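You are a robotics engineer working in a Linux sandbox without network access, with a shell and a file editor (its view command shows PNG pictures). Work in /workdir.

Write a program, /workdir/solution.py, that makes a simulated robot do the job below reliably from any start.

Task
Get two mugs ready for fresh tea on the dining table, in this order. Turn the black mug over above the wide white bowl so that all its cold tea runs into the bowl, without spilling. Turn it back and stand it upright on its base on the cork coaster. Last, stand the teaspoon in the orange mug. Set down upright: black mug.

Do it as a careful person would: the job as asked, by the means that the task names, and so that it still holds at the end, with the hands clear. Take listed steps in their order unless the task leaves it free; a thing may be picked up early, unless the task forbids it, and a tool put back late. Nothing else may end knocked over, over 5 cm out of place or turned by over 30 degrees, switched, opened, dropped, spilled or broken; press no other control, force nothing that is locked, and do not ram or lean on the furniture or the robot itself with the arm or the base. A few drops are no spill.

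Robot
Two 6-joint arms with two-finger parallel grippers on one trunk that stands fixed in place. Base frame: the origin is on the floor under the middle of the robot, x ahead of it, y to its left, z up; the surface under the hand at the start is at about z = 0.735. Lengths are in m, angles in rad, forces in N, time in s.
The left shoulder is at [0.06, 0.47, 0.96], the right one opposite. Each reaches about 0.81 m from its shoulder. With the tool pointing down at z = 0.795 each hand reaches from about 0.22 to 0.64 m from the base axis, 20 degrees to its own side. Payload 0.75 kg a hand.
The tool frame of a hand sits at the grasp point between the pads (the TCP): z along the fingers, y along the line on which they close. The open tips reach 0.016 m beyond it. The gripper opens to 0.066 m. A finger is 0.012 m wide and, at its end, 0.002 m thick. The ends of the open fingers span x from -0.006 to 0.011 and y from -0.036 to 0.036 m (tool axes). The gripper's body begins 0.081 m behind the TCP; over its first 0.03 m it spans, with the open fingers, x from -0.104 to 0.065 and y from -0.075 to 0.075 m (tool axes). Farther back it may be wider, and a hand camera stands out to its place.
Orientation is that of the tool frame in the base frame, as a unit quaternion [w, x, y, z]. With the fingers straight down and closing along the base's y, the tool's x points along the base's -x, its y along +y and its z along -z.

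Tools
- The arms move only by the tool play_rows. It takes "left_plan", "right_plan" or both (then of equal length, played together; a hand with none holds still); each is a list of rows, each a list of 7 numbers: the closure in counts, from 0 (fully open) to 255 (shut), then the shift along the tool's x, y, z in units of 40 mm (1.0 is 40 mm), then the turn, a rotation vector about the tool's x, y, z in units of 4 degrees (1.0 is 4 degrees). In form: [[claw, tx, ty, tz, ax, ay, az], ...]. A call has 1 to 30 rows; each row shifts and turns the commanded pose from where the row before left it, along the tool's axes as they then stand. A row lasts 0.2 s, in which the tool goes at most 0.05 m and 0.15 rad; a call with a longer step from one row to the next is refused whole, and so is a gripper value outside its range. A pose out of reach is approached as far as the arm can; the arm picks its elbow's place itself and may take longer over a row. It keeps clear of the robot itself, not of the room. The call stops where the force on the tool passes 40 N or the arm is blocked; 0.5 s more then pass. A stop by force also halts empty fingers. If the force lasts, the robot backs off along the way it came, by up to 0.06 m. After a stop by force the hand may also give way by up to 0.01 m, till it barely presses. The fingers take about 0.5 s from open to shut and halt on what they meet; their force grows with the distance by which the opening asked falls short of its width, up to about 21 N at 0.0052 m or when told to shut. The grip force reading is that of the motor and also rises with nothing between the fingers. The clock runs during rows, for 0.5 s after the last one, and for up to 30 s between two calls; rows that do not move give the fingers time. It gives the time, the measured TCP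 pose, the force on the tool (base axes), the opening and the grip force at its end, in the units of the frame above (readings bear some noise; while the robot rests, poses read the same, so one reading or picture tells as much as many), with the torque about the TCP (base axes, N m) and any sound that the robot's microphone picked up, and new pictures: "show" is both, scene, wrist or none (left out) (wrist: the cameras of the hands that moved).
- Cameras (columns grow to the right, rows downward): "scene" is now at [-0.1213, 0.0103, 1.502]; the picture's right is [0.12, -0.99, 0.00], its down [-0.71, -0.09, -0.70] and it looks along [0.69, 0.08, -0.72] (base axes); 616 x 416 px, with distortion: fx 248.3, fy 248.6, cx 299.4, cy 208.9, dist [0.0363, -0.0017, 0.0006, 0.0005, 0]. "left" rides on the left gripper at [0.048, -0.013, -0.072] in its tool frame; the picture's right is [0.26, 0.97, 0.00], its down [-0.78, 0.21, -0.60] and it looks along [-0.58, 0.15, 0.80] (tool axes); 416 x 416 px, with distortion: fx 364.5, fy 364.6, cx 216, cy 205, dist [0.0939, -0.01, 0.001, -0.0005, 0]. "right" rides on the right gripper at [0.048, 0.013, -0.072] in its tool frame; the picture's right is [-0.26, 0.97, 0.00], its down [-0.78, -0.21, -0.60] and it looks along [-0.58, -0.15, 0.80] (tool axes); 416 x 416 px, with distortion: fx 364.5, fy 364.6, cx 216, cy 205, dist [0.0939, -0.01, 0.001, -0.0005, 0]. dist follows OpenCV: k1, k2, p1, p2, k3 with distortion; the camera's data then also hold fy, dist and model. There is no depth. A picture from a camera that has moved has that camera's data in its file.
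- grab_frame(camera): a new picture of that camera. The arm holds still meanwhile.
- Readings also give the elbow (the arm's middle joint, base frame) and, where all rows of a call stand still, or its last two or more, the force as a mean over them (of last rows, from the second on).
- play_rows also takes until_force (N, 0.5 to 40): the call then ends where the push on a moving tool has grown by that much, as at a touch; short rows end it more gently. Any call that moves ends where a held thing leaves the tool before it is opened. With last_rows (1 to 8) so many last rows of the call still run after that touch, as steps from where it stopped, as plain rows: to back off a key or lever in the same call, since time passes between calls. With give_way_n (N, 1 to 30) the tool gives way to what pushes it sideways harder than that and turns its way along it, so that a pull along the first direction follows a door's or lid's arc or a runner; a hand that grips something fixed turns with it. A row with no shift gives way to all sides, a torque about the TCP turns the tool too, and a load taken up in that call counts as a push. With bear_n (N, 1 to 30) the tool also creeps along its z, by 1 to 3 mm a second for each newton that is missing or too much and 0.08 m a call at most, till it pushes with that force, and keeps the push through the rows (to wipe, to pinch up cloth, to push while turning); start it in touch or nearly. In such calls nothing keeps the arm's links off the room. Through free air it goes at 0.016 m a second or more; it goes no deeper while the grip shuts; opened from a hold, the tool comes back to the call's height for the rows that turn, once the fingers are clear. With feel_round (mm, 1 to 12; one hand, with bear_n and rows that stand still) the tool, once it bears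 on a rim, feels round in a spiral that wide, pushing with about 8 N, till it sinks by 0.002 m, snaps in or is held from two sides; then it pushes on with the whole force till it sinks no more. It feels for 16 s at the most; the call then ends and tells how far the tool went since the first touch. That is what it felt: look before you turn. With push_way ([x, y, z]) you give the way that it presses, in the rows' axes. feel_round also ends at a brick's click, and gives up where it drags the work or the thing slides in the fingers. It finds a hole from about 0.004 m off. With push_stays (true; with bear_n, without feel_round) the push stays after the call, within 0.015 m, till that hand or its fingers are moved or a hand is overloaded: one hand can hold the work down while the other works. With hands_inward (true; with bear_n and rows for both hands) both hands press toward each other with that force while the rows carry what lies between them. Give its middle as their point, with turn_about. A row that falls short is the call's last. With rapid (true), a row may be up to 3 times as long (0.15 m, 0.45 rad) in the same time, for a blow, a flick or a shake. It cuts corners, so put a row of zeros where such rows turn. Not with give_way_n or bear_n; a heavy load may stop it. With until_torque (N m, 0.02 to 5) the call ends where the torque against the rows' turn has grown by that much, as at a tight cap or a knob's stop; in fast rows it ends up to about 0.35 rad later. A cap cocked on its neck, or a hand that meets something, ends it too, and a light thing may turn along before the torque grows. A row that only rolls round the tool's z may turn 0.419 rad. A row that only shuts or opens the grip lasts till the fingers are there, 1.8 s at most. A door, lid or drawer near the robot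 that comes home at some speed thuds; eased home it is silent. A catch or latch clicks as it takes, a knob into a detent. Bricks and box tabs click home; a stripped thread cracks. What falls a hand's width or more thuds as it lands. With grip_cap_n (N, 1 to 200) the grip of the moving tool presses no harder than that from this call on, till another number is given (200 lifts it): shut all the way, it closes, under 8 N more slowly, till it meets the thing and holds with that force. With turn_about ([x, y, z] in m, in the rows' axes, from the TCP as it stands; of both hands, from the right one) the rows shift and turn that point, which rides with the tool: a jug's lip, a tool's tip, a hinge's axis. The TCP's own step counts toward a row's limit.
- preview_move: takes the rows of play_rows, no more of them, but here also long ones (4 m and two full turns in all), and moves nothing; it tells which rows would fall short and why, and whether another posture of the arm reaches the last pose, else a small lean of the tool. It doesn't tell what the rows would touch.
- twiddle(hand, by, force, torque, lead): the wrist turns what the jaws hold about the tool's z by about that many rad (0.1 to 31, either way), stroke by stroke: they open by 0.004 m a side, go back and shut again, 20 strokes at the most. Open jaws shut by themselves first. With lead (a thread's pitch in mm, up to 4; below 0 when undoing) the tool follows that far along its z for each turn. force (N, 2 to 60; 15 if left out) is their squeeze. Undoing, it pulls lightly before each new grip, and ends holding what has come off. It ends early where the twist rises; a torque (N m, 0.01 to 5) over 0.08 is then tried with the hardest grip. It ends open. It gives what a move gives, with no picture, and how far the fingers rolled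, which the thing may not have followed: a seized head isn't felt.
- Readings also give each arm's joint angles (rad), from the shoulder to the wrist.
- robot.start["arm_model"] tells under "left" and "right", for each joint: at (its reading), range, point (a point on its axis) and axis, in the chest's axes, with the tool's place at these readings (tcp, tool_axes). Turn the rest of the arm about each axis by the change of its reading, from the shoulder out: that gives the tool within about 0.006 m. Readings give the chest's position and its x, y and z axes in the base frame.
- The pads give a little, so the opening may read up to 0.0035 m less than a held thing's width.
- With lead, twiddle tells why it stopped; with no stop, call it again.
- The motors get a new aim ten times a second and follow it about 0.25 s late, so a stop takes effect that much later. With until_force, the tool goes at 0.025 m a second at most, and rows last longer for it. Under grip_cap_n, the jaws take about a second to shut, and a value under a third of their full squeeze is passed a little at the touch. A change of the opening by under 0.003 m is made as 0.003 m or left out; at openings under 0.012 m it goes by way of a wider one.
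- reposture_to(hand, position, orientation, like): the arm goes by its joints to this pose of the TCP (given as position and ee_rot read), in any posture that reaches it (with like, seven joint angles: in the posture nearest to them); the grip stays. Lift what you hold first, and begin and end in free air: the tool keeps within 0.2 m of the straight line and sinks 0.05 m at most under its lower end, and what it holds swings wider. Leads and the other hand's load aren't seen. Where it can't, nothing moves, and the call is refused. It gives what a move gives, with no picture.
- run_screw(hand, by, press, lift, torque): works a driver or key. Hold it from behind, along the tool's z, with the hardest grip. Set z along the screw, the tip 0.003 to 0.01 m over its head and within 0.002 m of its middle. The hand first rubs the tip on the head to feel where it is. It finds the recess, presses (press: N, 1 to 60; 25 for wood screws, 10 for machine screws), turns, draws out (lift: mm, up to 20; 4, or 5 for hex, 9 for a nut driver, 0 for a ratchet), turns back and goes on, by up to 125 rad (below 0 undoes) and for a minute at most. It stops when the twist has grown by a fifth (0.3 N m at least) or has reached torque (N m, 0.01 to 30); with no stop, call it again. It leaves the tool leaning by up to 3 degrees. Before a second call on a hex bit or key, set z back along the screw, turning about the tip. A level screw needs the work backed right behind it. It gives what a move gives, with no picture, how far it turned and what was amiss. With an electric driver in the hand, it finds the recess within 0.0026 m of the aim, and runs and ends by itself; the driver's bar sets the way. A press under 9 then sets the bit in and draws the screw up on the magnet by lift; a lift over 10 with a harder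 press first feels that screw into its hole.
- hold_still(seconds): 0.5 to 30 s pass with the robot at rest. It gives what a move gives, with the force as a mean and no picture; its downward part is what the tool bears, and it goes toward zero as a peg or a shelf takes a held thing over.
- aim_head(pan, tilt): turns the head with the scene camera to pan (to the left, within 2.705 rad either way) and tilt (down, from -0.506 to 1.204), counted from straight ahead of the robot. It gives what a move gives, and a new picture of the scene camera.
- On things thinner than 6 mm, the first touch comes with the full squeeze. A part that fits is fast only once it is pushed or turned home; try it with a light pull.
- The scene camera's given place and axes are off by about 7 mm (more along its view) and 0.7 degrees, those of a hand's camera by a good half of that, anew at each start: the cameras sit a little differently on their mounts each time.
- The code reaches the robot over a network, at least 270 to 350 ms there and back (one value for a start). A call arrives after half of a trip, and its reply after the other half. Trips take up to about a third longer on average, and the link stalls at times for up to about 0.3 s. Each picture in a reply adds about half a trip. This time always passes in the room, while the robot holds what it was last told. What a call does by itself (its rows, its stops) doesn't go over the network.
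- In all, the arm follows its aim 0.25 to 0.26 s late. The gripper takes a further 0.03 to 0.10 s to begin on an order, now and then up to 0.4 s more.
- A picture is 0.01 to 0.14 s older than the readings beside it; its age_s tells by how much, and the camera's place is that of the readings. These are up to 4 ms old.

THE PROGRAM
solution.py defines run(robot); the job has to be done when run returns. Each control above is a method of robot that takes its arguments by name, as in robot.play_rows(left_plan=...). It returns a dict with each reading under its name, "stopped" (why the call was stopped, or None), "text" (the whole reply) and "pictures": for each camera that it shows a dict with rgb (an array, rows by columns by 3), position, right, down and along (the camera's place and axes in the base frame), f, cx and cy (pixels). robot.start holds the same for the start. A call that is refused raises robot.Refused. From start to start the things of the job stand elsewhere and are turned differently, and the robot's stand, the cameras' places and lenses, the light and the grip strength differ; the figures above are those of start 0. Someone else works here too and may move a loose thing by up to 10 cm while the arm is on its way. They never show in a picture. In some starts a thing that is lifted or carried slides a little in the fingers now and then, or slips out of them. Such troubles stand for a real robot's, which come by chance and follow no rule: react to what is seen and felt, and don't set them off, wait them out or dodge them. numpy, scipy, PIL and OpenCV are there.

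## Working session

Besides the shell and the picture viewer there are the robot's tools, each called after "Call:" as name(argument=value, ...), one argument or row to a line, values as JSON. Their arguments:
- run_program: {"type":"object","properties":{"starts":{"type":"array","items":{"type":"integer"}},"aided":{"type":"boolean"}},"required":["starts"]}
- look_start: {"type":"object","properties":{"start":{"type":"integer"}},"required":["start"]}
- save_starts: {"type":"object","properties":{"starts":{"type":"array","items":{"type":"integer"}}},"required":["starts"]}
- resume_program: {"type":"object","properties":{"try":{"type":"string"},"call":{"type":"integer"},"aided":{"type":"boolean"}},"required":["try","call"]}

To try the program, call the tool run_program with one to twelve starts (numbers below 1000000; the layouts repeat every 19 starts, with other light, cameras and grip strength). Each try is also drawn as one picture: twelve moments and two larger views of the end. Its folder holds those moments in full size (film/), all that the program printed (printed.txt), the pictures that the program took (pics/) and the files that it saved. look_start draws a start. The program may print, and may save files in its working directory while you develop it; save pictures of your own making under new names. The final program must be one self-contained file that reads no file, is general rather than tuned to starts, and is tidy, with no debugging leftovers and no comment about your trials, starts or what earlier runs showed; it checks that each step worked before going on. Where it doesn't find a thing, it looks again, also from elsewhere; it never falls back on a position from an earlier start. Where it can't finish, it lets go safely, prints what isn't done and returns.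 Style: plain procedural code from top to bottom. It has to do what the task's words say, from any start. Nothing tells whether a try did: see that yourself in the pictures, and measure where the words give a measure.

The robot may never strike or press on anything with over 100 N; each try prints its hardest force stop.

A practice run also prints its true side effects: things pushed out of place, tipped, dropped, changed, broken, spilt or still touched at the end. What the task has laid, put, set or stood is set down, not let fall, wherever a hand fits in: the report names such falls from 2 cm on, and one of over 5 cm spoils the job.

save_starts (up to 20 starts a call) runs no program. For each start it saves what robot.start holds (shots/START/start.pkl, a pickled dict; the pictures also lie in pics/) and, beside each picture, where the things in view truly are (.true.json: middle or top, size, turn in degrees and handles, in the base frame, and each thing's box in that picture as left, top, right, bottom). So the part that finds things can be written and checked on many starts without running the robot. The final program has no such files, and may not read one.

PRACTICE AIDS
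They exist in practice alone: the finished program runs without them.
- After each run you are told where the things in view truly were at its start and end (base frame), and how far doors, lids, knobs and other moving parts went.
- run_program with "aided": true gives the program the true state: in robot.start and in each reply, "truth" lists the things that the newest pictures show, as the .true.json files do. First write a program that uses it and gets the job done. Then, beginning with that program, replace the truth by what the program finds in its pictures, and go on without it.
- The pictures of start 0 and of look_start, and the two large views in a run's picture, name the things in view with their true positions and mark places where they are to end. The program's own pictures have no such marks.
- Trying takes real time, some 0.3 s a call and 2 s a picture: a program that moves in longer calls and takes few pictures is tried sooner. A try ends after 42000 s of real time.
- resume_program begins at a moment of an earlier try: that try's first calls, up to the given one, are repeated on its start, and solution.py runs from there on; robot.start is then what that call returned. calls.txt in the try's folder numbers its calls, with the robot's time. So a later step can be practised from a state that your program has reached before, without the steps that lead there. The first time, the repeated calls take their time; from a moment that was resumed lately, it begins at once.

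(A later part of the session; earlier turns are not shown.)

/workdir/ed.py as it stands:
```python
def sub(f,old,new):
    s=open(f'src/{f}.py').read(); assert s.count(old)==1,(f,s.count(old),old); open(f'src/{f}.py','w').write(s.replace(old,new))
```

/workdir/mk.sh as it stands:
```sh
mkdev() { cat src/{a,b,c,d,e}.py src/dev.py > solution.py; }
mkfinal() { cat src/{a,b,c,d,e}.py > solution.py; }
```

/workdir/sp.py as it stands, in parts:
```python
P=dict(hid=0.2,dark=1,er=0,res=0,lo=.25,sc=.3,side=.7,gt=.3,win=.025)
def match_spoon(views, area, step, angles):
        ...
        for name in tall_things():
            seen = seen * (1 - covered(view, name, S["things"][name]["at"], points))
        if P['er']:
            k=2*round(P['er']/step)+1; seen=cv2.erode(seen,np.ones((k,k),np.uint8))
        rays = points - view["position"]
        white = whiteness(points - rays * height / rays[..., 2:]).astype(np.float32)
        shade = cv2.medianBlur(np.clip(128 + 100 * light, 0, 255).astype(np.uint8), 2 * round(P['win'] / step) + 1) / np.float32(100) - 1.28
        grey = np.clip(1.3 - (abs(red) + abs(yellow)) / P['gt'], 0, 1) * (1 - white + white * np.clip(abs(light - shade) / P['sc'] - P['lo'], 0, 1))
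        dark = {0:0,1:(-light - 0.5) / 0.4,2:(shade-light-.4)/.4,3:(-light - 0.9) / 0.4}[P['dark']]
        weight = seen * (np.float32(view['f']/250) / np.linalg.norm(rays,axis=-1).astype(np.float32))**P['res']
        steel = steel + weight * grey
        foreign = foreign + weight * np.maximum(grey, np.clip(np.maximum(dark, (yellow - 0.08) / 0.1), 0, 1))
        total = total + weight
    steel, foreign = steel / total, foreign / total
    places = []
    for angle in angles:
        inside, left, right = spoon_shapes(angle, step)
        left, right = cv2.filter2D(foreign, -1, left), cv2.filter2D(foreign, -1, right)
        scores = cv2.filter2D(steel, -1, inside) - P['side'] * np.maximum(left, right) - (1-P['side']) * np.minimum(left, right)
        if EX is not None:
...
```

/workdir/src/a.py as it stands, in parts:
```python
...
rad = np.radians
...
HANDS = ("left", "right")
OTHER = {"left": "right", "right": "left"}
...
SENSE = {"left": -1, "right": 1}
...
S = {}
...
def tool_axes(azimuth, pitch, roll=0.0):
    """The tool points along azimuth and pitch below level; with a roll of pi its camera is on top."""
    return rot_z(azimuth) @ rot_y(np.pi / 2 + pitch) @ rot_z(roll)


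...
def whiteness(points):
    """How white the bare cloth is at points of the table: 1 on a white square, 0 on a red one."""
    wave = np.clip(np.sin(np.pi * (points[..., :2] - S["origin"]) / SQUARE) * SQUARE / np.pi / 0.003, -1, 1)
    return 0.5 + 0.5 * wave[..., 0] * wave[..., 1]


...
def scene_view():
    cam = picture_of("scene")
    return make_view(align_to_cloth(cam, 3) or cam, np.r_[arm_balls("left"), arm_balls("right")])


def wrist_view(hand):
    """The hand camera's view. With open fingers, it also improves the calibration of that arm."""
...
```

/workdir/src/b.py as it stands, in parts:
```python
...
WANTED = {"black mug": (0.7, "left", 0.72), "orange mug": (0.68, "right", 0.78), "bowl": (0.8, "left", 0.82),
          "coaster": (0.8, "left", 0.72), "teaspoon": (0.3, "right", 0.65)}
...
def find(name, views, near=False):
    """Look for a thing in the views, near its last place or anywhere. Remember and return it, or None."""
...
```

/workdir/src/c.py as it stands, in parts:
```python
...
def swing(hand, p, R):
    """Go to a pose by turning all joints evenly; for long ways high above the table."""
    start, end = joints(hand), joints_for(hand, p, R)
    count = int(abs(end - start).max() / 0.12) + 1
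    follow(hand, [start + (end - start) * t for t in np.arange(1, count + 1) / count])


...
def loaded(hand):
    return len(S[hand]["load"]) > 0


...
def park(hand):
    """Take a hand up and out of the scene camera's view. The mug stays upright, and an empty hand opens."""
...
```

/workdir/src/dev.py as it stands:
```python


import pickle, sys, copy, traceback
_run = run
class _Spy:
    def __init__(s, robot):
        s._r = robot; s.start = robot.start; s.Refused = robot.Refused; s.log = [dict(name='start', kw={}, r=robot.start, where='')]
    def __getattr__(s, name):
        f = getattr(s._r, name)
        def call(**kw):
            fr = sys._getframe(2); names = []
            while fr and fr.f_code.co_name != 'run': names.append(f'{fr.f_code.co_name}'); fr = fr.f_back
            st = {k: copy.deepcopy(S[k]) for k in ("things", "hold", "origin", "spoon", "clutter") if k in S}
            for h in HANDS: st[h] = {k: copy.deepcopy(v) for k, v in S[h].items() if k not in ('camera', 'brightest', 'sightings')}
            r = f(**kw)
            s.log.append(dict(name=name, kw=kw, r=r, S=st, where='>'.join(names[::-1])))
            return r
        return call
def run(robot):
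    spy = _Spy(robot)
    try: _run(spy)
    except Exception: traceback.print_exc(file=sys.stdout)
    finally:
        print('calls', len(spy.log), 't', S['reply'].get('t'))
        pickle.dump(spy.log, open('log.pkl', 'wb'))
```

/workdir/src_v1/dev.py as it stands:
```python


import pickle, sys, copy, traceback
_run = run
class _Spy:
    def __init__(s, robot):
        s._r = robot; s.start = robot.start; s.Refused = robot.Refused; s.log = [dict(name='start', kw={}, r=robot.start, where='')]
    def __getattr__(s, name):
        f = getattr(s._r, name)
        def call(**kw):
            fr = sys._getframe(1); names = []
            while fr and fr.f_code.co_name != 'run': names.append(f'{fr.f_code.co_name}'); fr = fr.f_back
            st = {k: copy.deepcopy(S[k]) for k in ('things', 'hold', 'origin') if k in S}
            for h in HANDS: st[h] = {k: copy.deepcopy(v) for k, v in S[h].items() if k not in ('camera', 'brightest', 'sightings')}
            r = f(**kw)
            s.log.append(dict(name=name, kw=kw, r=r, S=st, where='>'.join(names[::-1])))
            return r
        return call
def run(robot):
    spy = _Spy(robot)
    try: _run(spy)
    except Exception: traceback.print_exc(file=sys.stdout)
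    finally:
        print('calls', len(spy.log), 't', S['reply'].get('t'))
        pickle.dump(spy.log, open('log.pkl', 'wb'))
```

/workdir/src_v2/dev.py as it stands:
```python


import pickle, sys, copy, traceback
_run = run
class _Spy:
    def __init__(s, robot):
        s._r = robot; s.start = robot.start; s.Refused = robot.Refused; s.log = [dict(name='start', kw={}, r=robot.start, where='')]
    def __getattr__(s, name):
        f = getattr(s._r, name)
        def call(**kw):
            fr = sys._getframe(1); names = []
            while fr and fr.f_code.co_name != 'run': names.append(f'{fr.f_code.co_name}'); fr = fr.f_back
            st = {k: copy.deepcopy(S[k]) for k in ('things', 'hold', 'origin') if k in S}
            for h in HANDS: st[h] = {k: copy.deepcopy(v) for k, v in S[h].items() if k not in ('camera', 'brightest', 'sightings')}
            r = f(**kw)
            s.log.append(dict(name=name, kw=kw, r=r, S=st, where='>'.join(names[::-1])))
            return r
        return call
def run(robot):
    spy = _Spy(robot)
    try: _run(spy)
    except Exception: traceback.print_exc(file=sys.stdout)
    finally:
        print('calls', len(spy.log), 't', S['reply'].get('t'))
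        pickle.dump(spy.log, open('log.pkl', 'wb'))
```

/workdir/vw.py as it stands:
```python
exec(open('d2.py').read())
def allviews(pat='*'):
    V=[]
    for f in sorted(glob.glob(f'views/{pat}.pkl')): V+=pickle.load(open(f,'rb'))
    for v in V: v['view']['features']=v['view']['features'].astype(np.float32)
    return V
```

View /workdir/tmp.png

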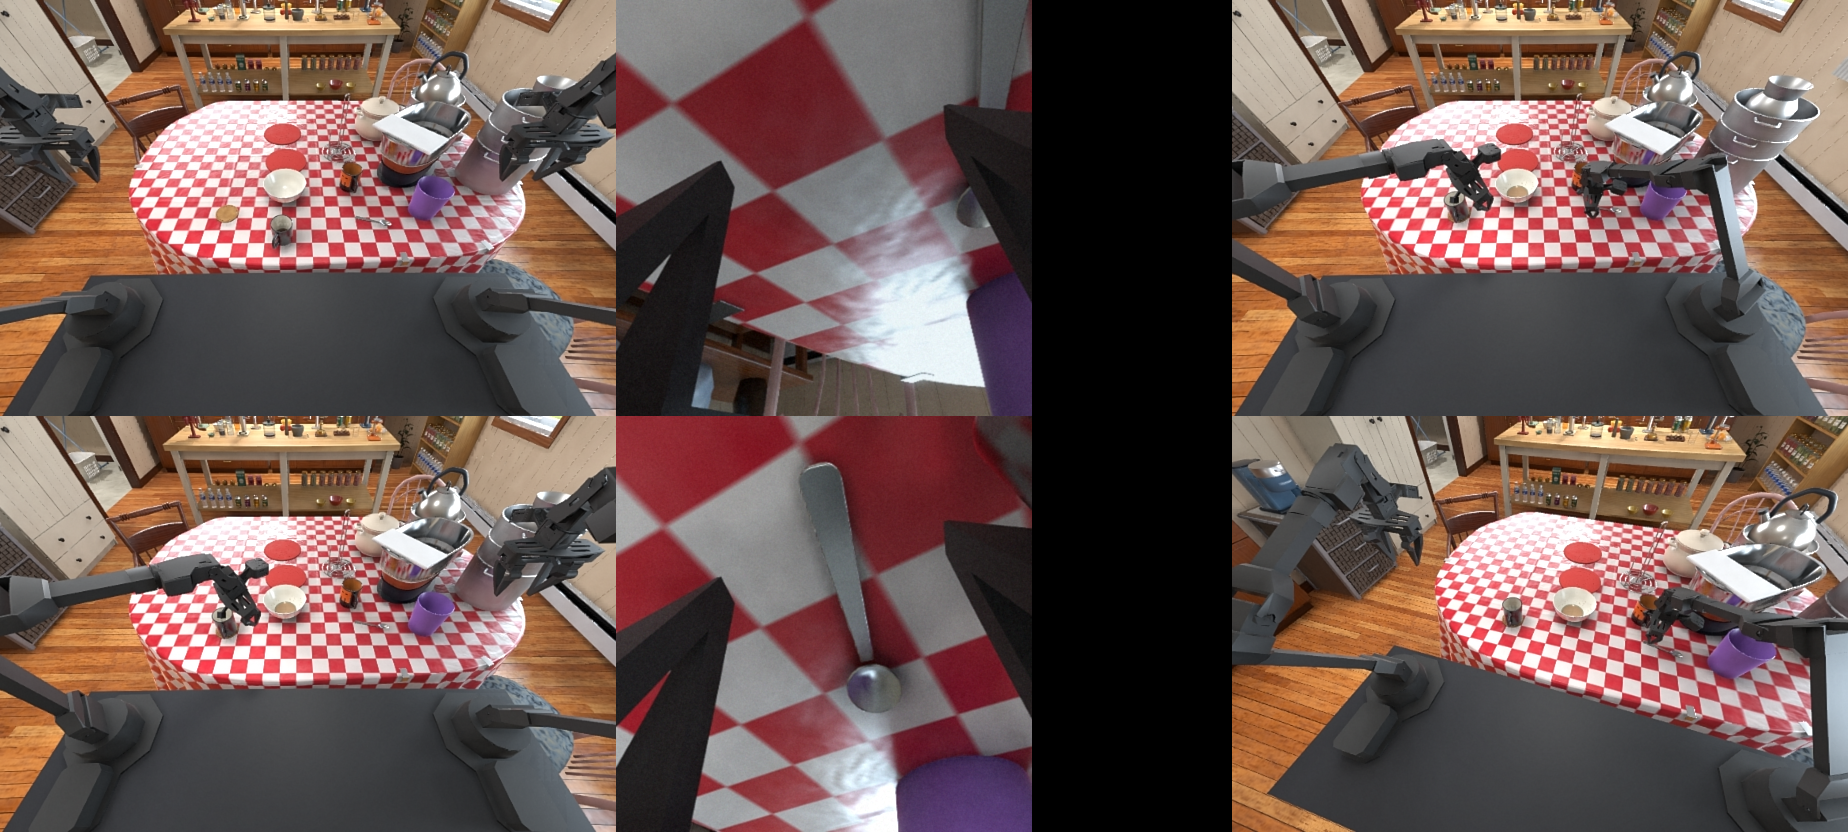

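```bash
cd /workdir; python - <<'E'
s=open('sp.py').read()
s=s.replace("np.clip(np.maximum(dark, (yellow - 0.08) / 0.1), 0, 1))","np.clip(np.maximum(np.maximum(dark,P.get('pat',0)*white*(red-P.get('r0',.15))/.2), (yellow - 0.08) / 0.1), 0, 1))")
s=s.replace("3:(-light - 0.9) / 0.4}","3:(-light - 0.9) / 0.4,4:(-light - 0.7) / 0.4}")
s=s.replace("P=dict(hid=0.2,dark=1,er=0,res=0,","P=dict(hid=0.6,dark=3,er=.006,res=1,")
open('sp.py','w').write(s)
E
time python t44.py "[dict(pat=1),dict(pat=1,dark=4),dict(pat=1,r0=.3),dict(pat=1,gt=.4),dict(pat=1,lo=.1),dict(pat=1,sc=.2)]"
```

```text
{'pat': 1}
   survey 32 true [0.29 0.36 0.56] false [0.19 0.24 0.24] err [2.2 4.2 5.1] ang [3. 3.] flip [0.09 0.09]
   start 13 true [0.4  0.42 0.51] false [0.19 0.24 0.24] err [2.8 4.9 6.1] ang [3. 3.] flip [0.07 0.08]
   pick 38 true [0.16 0.4  0.53] false [0.14 0.22 0.29] err [3.2 5.  8.1] ang [2. 4.] flip [0.01 0.1 ]
{'pat': 1, 'dark': 4}
   survey 32 true [0.29 0.36 0.56] false [0.19 0.23 0.24] err [2.2 4.2 5.1] ang [3. 3.] flip [0.09 0.09]
   start 13 true [0.4  0.42 0.51] false [0.19 0.23 0.24] err [2.2 4.9 6.1] ang [3. 3.] flip [0.07 0.08]
   pick 38 true [0.15 0.38 0.53] false [0.14 0.21 0.29] err [3.1 5.  8.1] ang [2. 4.] flip [0.01 0.1 ]
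{'pat': 1, 'r0': 0.3}
   survey 32 true [0.3  0.37 0.57] false [0.21 0.24 0.24] err [2.2 4.2 5.1] ang [3. 3.] flip [0.08 0.09]
   start 13 true [0.41 0.44 0.51] false [0.21 0.25 0.26] err [2.8 4.9 6.1] ang [3. 3.] flip [0.08 0.08]
   pick 38 true [0.16 0.43 0.55] false [0.16 0.22 0.29] err [3.2 5.  8.1] ang [2. 3.] flip [0.   0.11]
{'pat': 1, 'gt': 0.4}
   survey 32 true [0.34 0.41 0.56] false [0.24 0.27 0.28] err [2.8 4.2 6.3] ang [3. 3.] flip [0.08 0.1 ]
   start 13 true [0.43 0.46 0.51] false [0.23 0.27 0.3 ] err [3.2 5.1 7.1] ang [3. 3.] flip [0.05 0.08]
   pick 38 true [0.18 0.43 0.55] false [0.18 0.24 0.29] err [ 3.   4.5 11.2] ang [2. 4.] flip [-0.    0.09]
{'pat': 1, 'lo': 0.1}
   survey 32 true [0.34 0.4  0.59] false [0.22 0.24 0.26] err [2.2 4.2 4.2] ang [3. 3.] flip [0.09 0.1 ]
   start 13 true [0.42 0.43 0.54] false [0.22 0.25 0.26] err [3.  5.7 6.1] ang [3. 3.] flip [0.07 0.09]
   pick 38 true [0.18 0.43 0.57] false [0.16 0.22 0.28] err [3.2 5.  8.9] ang [2. 5.] flip [0.01 0.11]
{'pat': 1, 'sc': 0.2}
   survey 32 true [0.39 0.45 0.6 ] false [0.23 0.27 0.28] err [2.2 4.2 5. ] ang [3. 3.] flip [0.09 0.11]
   start 13 true [0.43 0.45 0.59] false [0.22 0.26 0.29] err [3.  4.8 6.1] ang [3. 3.] flip [0.07 0.1 ]
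   pick 38 true [0.2  0.44 0.62] false [0.17 0.23 0.28] err [3.2 5.  8.1] ang [2. 5.] flip [0.01 0.12]
real	3m59.295s
user	6m55.831s
sys	0m15.155s
```

```bash
cd /workdir; time python t44.py "[dict(pat=1,sc=.2,r0=.22),dict(pat=1,sc=.15,r0=.22),dict(pat=1,sc=.15,lo=.45,r0=.22),dict(pat=1,sc=.2,r0=.22,side=.8),dict(pat=1,sc=.2,r0=.22,win=.018)]" v
```

```text
{'pat': 1, 'sc': 0.2, 'r0': 0.22}
   survey 32 true [0.39 0.45 0.59] false [0.22 0.27 0.28] err [2.2 4.2 5. ] ang [3. 3.] flip [0.09 0.11]
       014_start5 138 0.39 2.00 3.00 0.27 0.12 0.29 -0.32
       014_start5 210 0.41 2.24 3.00 0.27 0.13 0.29 -0.32
       014_start5 236 0.44 2.24 3.00 0.27 0.14 0.29 -0.32
       012_start6 4 0.50 5.00 1.50 0.28 0.10 0.28 -0.38
       014_start5 111 0.45 4.47 1.50 0.27 0.13 0.29 -0.32
       014_start5 141 0.45 1.41 1.50 0.27 0.16 0.29 -0.32
   start 13 true [0.42 0.45 0.58] false [0.22 0.25 0.28] err [3.  4.8 6.1] ang [3. 3.] flip [0.07 0.1 ]
       shot119 0 0.42 2.24 1.50 0.24 0.10 0.28 -0.31
       shot104 0 0.45 3.61 1.50 0.22 0.12 0.41 -0.22
       shot101 0 0.48 5.00 1.50 0.28 0.07 0.26 -0.37
       shot101 0 0.48 5.00 1.50 0.28 0.07 0.26 -0.37
       shot5 0 0.48 0.00 1.50 0.25 0.13 0.24 -0.41
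       shot110 0 0.70 6.08 1.50 0.25 0.19 0.50 -0.32
   pick 38 true [0.2  0.43 0.61] false [0.17 0.23 0.28] err [3.2 5.  8.1] ang [2. 5.] flip [0.01 0.11]
       014_start5 119 0.20 8.06 4.50 0.28 0.01 0.42 -0.40
       014_start5 167 0.42 3.16 0.00 0.14 0.12 0.46 -0.43
       014_start5 218 0.43 2.24 0.00 0.14 0.11 0.46 -0.43
       014_start5 119 0.20 8.06 4.50 0.28 0.01 0.42 -0.40
       012_start8 84 0.74 3.16 1.50 0.23 0.20 0.35 -0.29
       014_start2 75 0.74 2.83 0.00 0.23 0.18 0.26 -0.37
{'pat': 1, 'sc': 0.15, 'r0': 0.22}
   survey 32 true [0.41 0.43 0.59] false [0.24 0.31 0.33] err [2.2 4.2 4.2] ang [3. 4.] flip [0.05 0.09]
       014_start5 111 0.41 3.61 0.00 0.31 0.13 0.29 -0.32
       014_start5 4 0.41 3.61 0.00 0.30 0.12 0.28 -0.22
       012_start5 4 0.42 2.24 1.50 0.32 0.12 0.28 -0.22
       012_start6 4 0.47 3.61 1.50 0.33 0.10 0.28 -0.38
       012_start5 4 0.42 2.24 1.50 0.32 0.12 0.28 -0.22
       014_start5 141 0.48 1.41 1.50 0.32 0.17 0.29 -0.32
   start 13 true [0.38 0.45 0.59] false [0.25 0.3  0.33] err [3.  4.8 6.1] ang [3. 3.] flip [0.05 0.08]
       shot119 0 0.38 2.24 0.00 0.30 0.09 0.28 -0.31
       shot104 0 0.45 3.16 1.50 0.25 0.11 0.41 -0.22
       shot5 0 0.46 0.00 1.50 0.30 0.14 0.29 -0.32
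       shot101 0 0.46 5.00 1.50 0.33 0.05 0.26 -0.37
       shot5 0 0.46 0.00 1.50 0.30 0.14 0.29 -0.32
       shot119 0 0.38 2.24 0.00 0.30 0.09 0.28 -0.31
   pick 38 true [0.22 0.44 0.62] false [0.19 0.23 0.3 ] err [3.6 5.  8.1] ang [2. 5.] flip [0.01 0.11]
       014_start5 119 0.22 8.06 4.50 0.28 0.01 0.42 -0.39
       014_start5 167 0.42 2.24 0.00 0.19 0.11 0.47 -0.23
       014_start5 218 0.42 3.16 0.00 0.18 0.11 0.47 -0.23
       012_start8 84 0.71 3.16 1.50 0.30 0.18 0.35 -0.29
       014_start5 119 0.22 8.06 4.50 0.28 0.01 0.42 -0.39
       014_start2 75 0.74 2.24 0.00 0.23 0.17 0.23 -0.36
{'pat': 1, 'sc': 0.15, 'lo': 0.45, 'r0': 0.22}
   survey 32 true [0.41 0.45 0.6 ] false [0.22 0.29 0.3 ] err [2.2 4.2 4.2] ang [3. 3.] flip [0.09 0.1 ]
       014_start5 138 0.41 2.00 3.00 0.29 0.13 0.28 -0.22
       014_start5 210 0.44 2.24 3.00 0.28 0.14 0.29 -0.32
       012_start9 4 0.45 1.00 3.00 0.23 0.10 0.43 -0.24
       012_start5 4 0.46 2.24 1.50 0.30 0.13 0.28 -0.22
       012_start6 4 0.50 4.00 1.50 0.30 0.10 0.28 -0.38
       014_start5 111 0.45 3.61 1.50 0.29 0.13 0.28 -0.22
   start 13 true [0.42 0.46 0.6 ] false [0.23 0.27 0.3 ] err [3.  5.7 6.1] ang [3. 3.] flip [0.07 0.1 ]
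       shot119 0 0.42 2.24 1.50 0.26 0.10 0.28 -0.31
       shot104 0 0.45 3.61 1.50 0.23 0.12 0.42 -0.23
       shot5 0 0.49 0.00 1.50 0.27 0.14 0.29 -0.32
       shot101 0 0.49 6.08 1.50 0.30 0.07 0.26 -0.37
       shot5 0 0.49 0.00 1.50 0.27 0.14 0.29 -0.32
       shot119 0 0.42 2.24 1.50 0.26 0.10 0.28 -0.31
   pick 38 true [0.22 0.44 0.63] false [0.17 0.23 0.28] err [3.2 5.  7.2] ang [2. 5.] flip [0.01 0.11]
       014_start5 119 0.22 7.21 4.50 0.28 0.01 0.42 -0.40
       014_start5 167 0.43 3.16 0.00 0.15 0.12 0.46 -0.43
       014_start5 218 0.44 2.24 0.00 0.15 0.11 0.46 -0.43
       014_start5 119 0.22 7.21 4.50 0.28 0.01 0.42 -0.40
       012_start8 84 0.75 3.16 1.50 0.25 0.20 0.35 -0.29
       014_start2 75 0.76 2.83 0.00 0.23 0.18 0.26 -0.37
{'pat': 1, 'sc': 0.2, 'r0': 0.22, 'side': 0.8}
   survey 32 true [0.39 0.44 0.59] false [0.22 0.26 0.27] err [2.2 4.2 5. ] ang [3. 4.] flip [0.09 0.11]
       014_start5 138 0.39 2.00 3.00 0.26 0.12 0.29 -0.32
       014_start5 210 0.41 2.24 3.00 0.26 0.13 0.29 -0.32
       014_start5 111 0.43 4.47 1.50 0.27 0.13 0.29 -0.32
       012_start6 4 0.50 5.00 1.50 0.27 0.10 0.28 -0.38
       014_start5 111 0.43 4.47 1.50 0.27 0.13 0.29 -0.32
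       014_start5 141 0.45 1.41 1.50 0.26 0.16 0.29 -0.32
   start 13 true [0.41 0.45 0.58] false [0.22 0.25 0.28] err [3.  4.8 6.1] ang [3. 3.] flip [0.07 0.1 ]
       shot119 0 0.41 2.24 1.50 0.24 0.09 0.28 -0.31
       shot104 0 0.44 3.61 1.50 0.22 0.12 0.41 -0.22
       shot5 0 0.47 1.00 1.50 0.25 0.13 0.29 -0.32
       shot101 0 0.48 5.00 1.50 0.28 0.07 0.26 -0.37
       shot5 0 0.47 1.00 1.50 0.25 0.13 0.29 -0.32
       shot110 0 0.69 6.08 1.50 0.25 0.19 0.46 -0.32
   pick 38 true [0.2  0.43 0.61] false [0.16 0.22 0.28] err [3.2 5.  8.1] ang [2. 5.] flip [0.02 0.12]
       014_start5 119 0.20 8.06 4.50 0.28 0.02 0.42 -0.40
       014_start5 167 0.42 3.16 0.00 0.14 0.12 0.46 -0.43
       014_start5 218 0.43 2.24 0.00 0.14 0.11 0.48 -0.23
       014_start5 119 0.20 8.06 4.50 0.28 0.02 0.42 -0.40
       012_start8 84 0.74 3.16 1.50 0.23 0.20 0.35 -0.29
       014_start2 75 0.74 2.83 0.00 0.23 0.17 0.26 -0.37
{'pat': 1, 'sc': 0.2, 'r0': 0.22, 'win': 0.018}
   survey 32 true [0.34 0.4  0.57] false [0.21 0.24 0.25] err [2.1 4.2 5.1] ang [3. 4.] flip [0.07 0.09]
       014_start5 138 0.34 2.00 1.50 0.24 0.09 0.29 -0.32
       014_start5 210 0.35 2.24 1.50 0.24 0.10 0.29 -0.32
       014_start5 236 0.38 2.24 3.00 0.23 0.10 0.29 -0.32
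       012_start6 4 0.47 5.10 1.50 0.25 0.07 0.27 -0.28
       014_start5 141 0.39 1.00 1.50 0.24 0.13 0.28 -0.22
       014_start2 67 0.61 1.41 1.50 0.24 0.23 0.29 -0.37
   start 13 true [0.42 0.43 0.56] false [0.22 0.24 0.26] err [3.  4.9 6.1] ang [3. 3.] flip [0.06 0.09]
       shot119 0 0.42 2.24 1.50 0.21 0.08 0.28 -0.31
       shot104 0 0.42 2.00 1.50 0.22 0.12 0.42 -0.22
       shot101 0 0.47 5.10 1.50 0.26 0.06 0.26 -0.37
       shot101 0 0.47 5.10 1.50 0.26 0.06 0.26 -0.37
       shot110 0 0.69 6.08 1.50 0.24 0.20 0.50 -0.32
       shot116 0 0.70 2.24 1.50 0.24 0.24 0.29 -0.39
   pick 38 true [0.13 0.41 0.55] false [0.16 0.22 0.28] err [3.2 5.  8.1] ang [2. 4.] flip [0.   0.09]
       014_start5 119 0.13 8.06 3.00 0.28 0.00 0.42 -0.40
       014_start5 167 0.38 2.00 0.00 0.14 0.08 0.46 -0.43
       014_start5 149 0.39 2.00 0.00 0.13 0.08 0.48 -0.23
       014_start5 119 0.13 8.06 3.00 0.28 0.00 0.42 -0.40
       014_start2 75 0.68 2.83 0.00 0.24 0.17 0.26 -0.37
       014_start2 72 0.67 2.24 1.50 0.23 0.19 0.26 -0.37
real	2m59.558s
user	5m22.539s
sys	0m12.223s
```

```bash
cd /workdir; cp -r src src_v3; python - <<'E'
from ed import sub
sub('b','''    steel, foreign, total = 0.002, 0.002, 0.01
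''','''    steel, foreign, total = 0.002, 0.006, 0.01
''')
sub('b','''        rays = points - view["position"]
        white = whiteness(points - rays * height / rays[..., 2:]).astype(np.float32)
''','''        rays = points - view["position"]
        weight = cv2.erode(seen, np.ones((2 * round(0.006 / step) + 1,) * 2)) * view["f"] / 250 / np.linalg.norm(rays, axis=-1)
        white = whiteness(points - rays * height / rays[..., 2:])
''')
sub('b','''abs(light - shade) / 0.3 - 0.25, 0, 1))
        steel = steel + seen * grey
        foreign = foreign + seen * np.maximum(grey, np.clip(np.maximum((-light - 0.5) / 0.4, (yellow - 0.08) / 0.1), 0, 1))
        total = total + seen
    steel, foreign = steel / total, foreign / total
''','''abs(light - shade) / 0.2 - 0.25, 0, 1))
        not_cloth = np.max([grey, (-light - 0.9) / 0.4, (yellow - 0.08) / 0.1, white * (red - 0.22) / 0.2], 0)
        steel, foreign, total = steel + weight * grey, foreign + weight * np.minimum(not_cloth, 1), total + weight
    steel, foreign = (steel / total).astype(np.float32), (foreign / total).astype(np.float32)
''')
sub('b','- 0.7 * np.maximum(left, right) - 0.3 * np.minimum(left, right)','- 0.8 * np.maximum(left, right) - 0.2 * np.minimum(left, right)')
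sub('b','"teaspoon": (0.3, "right", 0.65)','"teaspoon": (0.34, "right", 0.65)')
sub('b','''    if thing["score"] < WANTED[name][0] * (0.86 if near else 1):
        return None
''','''    expected = np.linalg.norm(thing["at"] - last) < 0.025
    if thing["score"] < WANTED[name][0] * (0.86 if expected else 1):
        return None
''')
sub('d','''    for pan in (0.3, -0.3, 0.0):
        call("aim_head", pan=pan, tilt=0.87)
        if find(name, [scene_view()]):
            return S["things"][name]
    for hand in HANDS:
        if not loaded(hand):
            for x, y in ((0.33, 0.25), (0.33, 0.05), (0.48, 0.05), (0.48, 0.22)):
                swing(hand, np.array([x, -SENSE[hand] * y, 1.06]), tool_axes(0, rad(105)))
                thing = find(name, [wrist_view(hand)])
                if thing:
                    break
            park(hand)
            if thing:
                return thing
    raise RuntimeError(f"the {name} was not found")
''','''    views = []
    for pan in (0.3, -0.3, 0.0):
        call("aim_head", pan=pan, tilt=HEAD_TILT)
        views.insert(0, scene_view())
    thing = find(name, views[:1]) or find(name, views[1:2]) or find(name, views[2:])
    for hand in (WANTED[name][1], OTHER[WANTED[name][1]]):
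        if not thing and not loaded(hand):
            for x, y in ((0.33, 0.25), (0.33, 0.05), (0.48, 0.05), (0.48, 0.22)):
                swing(hand, np.array([x, -SENSE[hand] * y, 1.06]), tool_axes(0, rad(105)))
                thing = find(name, [wrist_view(hand)])
                if thing:
                    break
            park(hand)
    if not thing:
        raise RuntimeError(f"the {name} was not found")
    return thing
''') if 0 else None
E
grep -n "def search" -A24 src/c.py src/d.py | head -40
```

```text
src/d.py:3:def search(name):
src/d.py-4-    """Find a thing: with the scene camera, again with the hands out of the way, then from elsewhere."""
src/d.py-5-    if find(name, [scene_view()]):
src/d.py-6-        return S["things"][name]
src/d.py-7-    for hand in HANDS:
src/d.py-8-        park(hand)
src/d.py-9-    for pan in (0.3, -0.3, 0.0):
src/d.py-10-        call("aim_head", pan=pan, tilt=0.87)
src/d.py-11-        if find(name, [scene_view()]):
src/d.py-12-            return S["things"][name]
src/d.py-13-    for hand in HANDS:
src/d.py-14-        if not loaded(hand):
src/d.py-15-            for x, y in ((0.33, 0.25), (0.33, 0.05), (0.48, 0.05), (0.48, 0.22)):
src/d.py-16-                swing(hand, np.array([x, -SENSE[hand] * y, 1.06]), tool_axes(0, rad(105)))
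src/d.py-17-                thing = find(name, [wrist_view(hand)])
src/d.py-18-                if thing:
src/d.py-19-                    break
src/d.py-20-            park(hand)
src/d.py-21-            if thing:
src/d.py-22-                return thing
src/d.py-23-    raise RuntimeError(f"the {name} was not found")
src/d.py-24-
src/d.py-25-
src/d.py-26-def place_of(name):
src/d.py-27-    return (S["things"].get(name) or search(name))["at"]
```

```bash
cd /workdir; python - <<'E'
from ed import sub
sub('d','''    if find(name, [scene_view()]):
        return S["things"][name]
    for hand in HANDS:
        park(hand)
    for pan in (0.3, -0.3, 0.0):
        call("aim_head", pan=pan, tilt=0.87)
        if find(name, [scene_view()]):
            return S["things"][name]
    for hand in HANDS:
        if not loaded(hand):
            for x, y in ((0.33, 0.25), (0.33, 0.05), (0.48, 0.05), (0.48, 0.22)):
                swing(hand, np.array([x, -SENSE[hand] * y, 1.06]), tool_axes(0, rad(105)))
                thing = find(name, [wrist_view(hand)])
                if thing:
                    break
            park(hand)
            if thing:
                return thing
    raise RuntimeError(f"the {name} was not found")
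''','''    thing = find(name, [scene_view()])
    if not thing:
        for hand in HANDS:
            park(hand)
        for pan in (0.3, -0.3, 0.0):
            call("aim_head", pan=pan, tilt=0.87)
            thing = find(name, [scene_view()]) or thing
    for hand in (WANTED[name][1], OTHER[WANTED[name][1]]):
        if not thing and not loaded(hand):
            for x, y in ((0.3, 0.3), (0.3, 0.08), (0.45, 0.05), (0.45, 0.22)):
                swing(hand, np.array([x, -SENSE[hand] * y, 1.06]), tool_axes(0, rad(105)))
                thing = find(name, [wrist_view(hand)])
                if thing:
                    break
            park(hand)
    if not thing:
        raise RuntimeError(f"the {name} was not found")
    return thing
''')
sub('e','for tries in range(5):','for tries in range(8):')
E
. ./mk.sh; mkdev; python -c "import solution"
```

```text
(no output)
```

Call:
run_program(
  starts=[5,0,1,3,4,6,8,9],
  aided=true,
)

```text
start 5: the program ran to its end; ended at 258 s after 135 calls; force stops 0; side effects: none; picture: runs/015_start5/film.png
truly, at the start (base frame, m): coffee mug middle [0.349, 0.066, 0.781], turned 157.0 degrees; noodle bowl middle [0.593, 0.056, 0.773], turned 176.0 degrees; cork coaster middle [0.485, 0.294, 0.738], turned -132.0 degrees; teaspoon middle [0.444, -0.297, 0.74], turned 163.0 degrees; autumn mug middle [0.625, -0.234, 0.788], turned -170.0 degrees
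truly, at the end (base frame, m): coffee mug middle [0.462, 0.283, 0.787], turned -167.0 degrees; noodle bowl middle [0.593, 0.056, 0.773], turned 176.0 degrees; cork coaster middle [0.484, 0.293, 0.738], turned -132.0 degrees; teaspoon middle [0.658, -0.238, 0.803], turned 66.0 degrees; autumn mug middle [0.625, -0.234, 0.788], turned -170.0 degrees; plastic tub middle [0.495, -0.51, 0.805], turned 90.0 degrees; oilcloth clip middle [0.282, -0.38, 0.723], turned 90.0 degrees; plastic box lid middle [0.675, -0.425, 0.988], turned 130.0 degrees
Trouble: the right arm was stopped (stopped in row 4 (right hand): the held thing left the tool; the commanded pose is now the measured one)
The job is done.
calls 136 t 257.8

start 0: the program ran to its end; ended at 192 s after 102 calls; force stops 0; side effects: none; picture: runs/015_start0/film.png
truly, at the start (base frame, m): coffee mug middle [0.44, 0.146, 0.781], turned -170.0 degrees; noodle bowl middle [0.419, -0.019, 0.773], turned -172.0 degrees; cork coaster middle [0.504, 0.291, 0.738], turned -117.0 degrees; teaspoon middle [0.355, -0.296, 0.74], turned -7.0 degrees; autumn mug middle [0.508, -0.197, 0.788], turned 16.0 degrees; plastic box lid middle [0.575, -0.425, 0.988], turned 130.0 degrees
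truly, at the end (base frame, m): coffee mug middle [0.493, 0.269, 0.787], turned -94.0 degrees; noodle bowl middle [0.419, -0.019, 0.773], turned -171.0 degrees; cork coaster middle [0.504, 0.291, 0.738], turned -118.0 degrees; teaspoon middle [0.505, -0.21, 0.803], turned 74.0 degrees; autumn mug middle [0.508, -0.197, 0.788], turned 17.0 degrees; plastic box lid middle [0.575, -0.425, 0.988], turned 130.0 degrees; plastic tub middle [0.395, -0.51, 0.805], turned 90.0 degrees
The job is done.
calls 103 t 192.2

start 1: the program ran to its end; ended at 196 s after 105 calls; force stops 0; side effects: none; picture: runs/015_start1/film.png
truly, at the start (base frame, m): coffee mug middle [0.477, 0.201, 0.781], turned -50.0 degrees; noodle bowl middle [0.435, -0.007, 0.773], turned 1.0 degrees; cork coaster middle [0.621, 0.27, 0.738], turned 110.0 degrees; teaspoon middle [0.371, -0.232, 0.74], turned -29.0 degrees; autumn mug middle [0.527, -0.172, 0.788], turned 16.0 degrees; oilcloth clip middle [0.232, -0.38, 0.723], turned 90.0 degrees; plastic box lid middle [0.625, -0.425, 0.988], turned 130.0 degrees
truly, at the end (base frame, m): coffee mug middle [0.635, 0.258, 0.787], turned -37.0 degrees; noodle bowl middle [0.435, -0.007, 0.773], turned 1.0 degrees; cork coaster middle [0.621, 0.27, 0.738], turned 110.0 degrees; teaspoon middle [0.523, -0.184, 0.802], turned 53.0 degrees; autumn mug middle [0.527, -0.172, 0.788], turned 16.0 degrees; plastic box lid middle [0.625, -0.425, 0.988], turned 130.0 degrees; plastic tub middle [0.445, -0.51, 0.805], turned 90.0 degrees; oilcloth clip middle [0.232, -0.38, 0.723], turned 90.0 degrees
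The job is done.
calls 106 t 195.7

start 3: the program ran to its end; ended at 196 s after 110 calls; force stops 0; side effects: none; picture: runs/015_start3/film.png
truly, at the start (base frame, m): coffee mug middle [0.298, 0.166, 0.781], turned -134.0 degrees; noodle bowl middle [0.479, -0.022, 0.773], turned -172.0 degrees; cork coaster middle [0.536, 0.163, 0.738], turned -156.0 degrees; teaspoon middle [0.359, -0.289, 0.74], turned -51.0 degrees; autumn mug middle [0.525, -0.226, 0.788], turned -102.0 degrees; plastic box lid middle [0.625, -0.425, 0.988], turned 130.0 degrees; oilcloth clip middle [0.232, -0.38, 0.723], turned 90.0 degrees
truly, at the end (base frame, m): coffee mug middle [0.543, 0.142, 0.787], turned -74.0 degrees; noodle bowl middle [0.479, -0.022, 0.773], turned -172.0 degrees; cork coaster middle [0.537, 0.163, 0.738], turned -156.0 degrees; teaspoon middle [0.545, -0.221, 0.805], turned 69.0 degrees; autumn mug middle [0.525, -0.226, 0.788], turned -102.0 degrees; plastic tub middle [0.445, -0.51, 0.805], turned 90.0 degrees; plastic box lid middle [0.625, -0.425, 0.988], turned 130.0 degrees; oilcloth clip middle [0.232, -0.38, 0.723], turned 90.0 degrees
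The job is done.
calls 111 t 196.0

start 4: the program ran to its end; ended at 204 s after 108 calls; force stops 0; side effects: none; picture: runs/015_start4/film.png
truly, at the start (base frame, m): coffee mug middle [0.539, 0.254, 0.781], turned -24.0 degrees; noodle bowl middle [0.553, 0.013, 0.773], turned -9.0 degrees; cork coaster middle [0.586, 0.389, 0.738], turned 1.0 degrees; teaspoon middle [0.386, -0.123, 0.74], turned -162.0 degrees; autumn mug middle [0.618, -0.162, 0.788], turned 162.0 degrees; oilcloth clip middle [0.282, -0.33, 0.723], turned 90.0 degrees
truly, at the end (base frame, m): coffee mug middle [0.607, 0.379, 0.787], turned -12.0 degrees; noodle bowl middle [0.553, 0.013, 0.773], turned -9.0 degrees; cork coaster middle [0.587, 0.388, 0.738], turned 1.0 degrees; teaspoon middle [0.653, -0.17, 0.803], turned 85.0 degrees; autumn mug middle [0.618, -0.162, 0.788], turned 162.0 degrees; plastic tub middle [0.495, -0.46, 0.805], turned 90.0 degrees; oilcloth clip middle [0.282, -0.33, 0.723], turned 90.0 degrees; plastic box lid middle [0.675, -0.375, 0.988], turned 130.0 degrees
The job is done.
calls 109 t 204.0

start 6: the program ran to its end; ended at 329 s after 170 calls; force stops 3, the hardest at 41 N; side effects: none; picture: runs/015_start6/film.png
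truly, at the start (base frame, m): coffee mug middle [0.415, 0.151, 0.781], turned 43.0 degrees; noodle bowl middle [0.448, -0.071, 0.773], turned -88.0 degrees; cork coaster middle [0.565, 0.315, 0.738], turned -67.0 degrees; teaspoon middle [0.414, -0.41, 0.74], turned -40.0 degrees; autumn mug middle [0.515, -0.256, 0.788], turned 173.0 degrees
truly, at the end (base frame, m): coffee mug middle [0.554, 0.323, 0.787], turned 121.0 degrees; noodle bowl middle [0.448, -0.071, 0.773], turned -88.0 degrees; cork coaster middle [0.567, 0.313, 0.738], turned -67.0 degrees; teaspoon middle [0.543, -0.271, 0.803], turned 39.0 degrees; autumn mug middle [0.515, -0.256, 0.788], turned 173.0 degrees; oilcloth clip middle [0.282, -0.43, 0.723], turned 90.0 degrees; plastic box lid middle [0.675, -0.475, 0.988], turned 130.0 degrees
Trouble: the right arm was stopped (stopped in row 5 (right hand): the force on the tool passed its limit at 41 N (the readings are from after the stop); the commanded pose is now the measured one)
Trouble: the right arm was stopped (stopped in row 5 (right hand): the force on the tool passed its limit at 40 N (the readings are from after the stop); the commanded pose is now the measured one)
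Trouble: the right arm was stopped (stopped in row 1 (right hand): the force on the tool passed its limit at 40 N (the readings are from after the stop); the commanded pose is now the measured one)
The job is done.
calls 171 t 328.5

start 8: the program ran to its end; ended at 193 s after 102 calls; force stops 0; side effects: none; picture: runs/015_start8/film.png
truly, at the start (base frame, m): coffee mug middle [0.401, 0.169, 0.781], turned 74.0 degrees; noodle bowl middle [0.509, -0.017, 0.773], turned 171.0 degrees; cork coaster middle [0.554, 0.176, 0.738], turned -116.0 degrees; teaspoon middle [0.301, -0.324, 0.74], turned -164.0 degrees; autumn mug middle [0.604, -0.2, 0.788], turned -148.0 degrees; plastic box lid middle [0.625, -0.425, 0.988], turned 130.0 degrees; oilcloth clip middle [0.232, -0.38, 0.723], turned 90.0 degrees
truly, at the end (base frame, m): coffee mug middle [0.545, 0.188, 0.787], turned 111.0 degrees; noodle bowl middle [0.509, -0.017, 0.773], turned 171.0 degrees; cork coaster middle [0.554, 0.175, 0.738], turned -116.0 degrees; teaspoon middle [0.634, -0.193, 0.801], turned 81.0 degrees; autumn mug middle [0.604, -0.2, 0.788], turned -148.0 degrees; plastic box lid middle [0.625, -0.425, 0.988], turned 130.0 degrees; plastic tub middle [0.445, -0.51, 0.805], turned 90.0 degrees; oilcloth clip middle [0.232, -0.38, 0.723], turned 90.0 degrees
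The job is done.
calls 103 t 193.1

start 9: the program ran to its end; ended at 194 s after 104 calls; force stops 0; side effects: none; picture: runs/015_start9/film.png
truly, at the start (base frame, m): coffee mug middle [0.385, 0.17, 0.781], turned 132.0 degrees; noodle bowl middle [0.422, -0.028, 0.773], turned -71.0 degrees; cork coaster middle [0.553, 0.162, 0.738], turned -62.0 degrees; teaspoon middle [0.458, -0.283, 0.74], turned -17.0 degrees; autumn mug middle [0.615, -0.208, 0.788], turned 113.0 degrees; oilcloth clip middle [0.232, -0.38, 0.723], turned 90.0 degrees; plastic box lid middle [0.625, -0.425, 0.988], turned 130.0 degrees
truly, at the end (base frame, m): coffee mug middle [0.536, 0.168, 0.787], turned 153.0 degrees; noodle bowl middle [0.422, -0.028, 0.773], turned -71.0 degrees; cork coaster middle [0.554, 0.161, 0.738], turned -62.0 degrees; teaspoon middle [0.636, -0.231, 0.802], turned 62.0 degrees; autumn mug middle [0.615, -0.208, 0.788], turned 113.0 degrees; plastic box lid middle [0.625, -0.425, 0.988], turned 130.0 degrees; plastic tub middle [0.445, -0.51, 0.805], turned 90.0 degrees; oilcloth clip middle [0.232, -0.38, 0.723], turned 90.0 degrees
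The job is done.
calls 105 t 193.4
```

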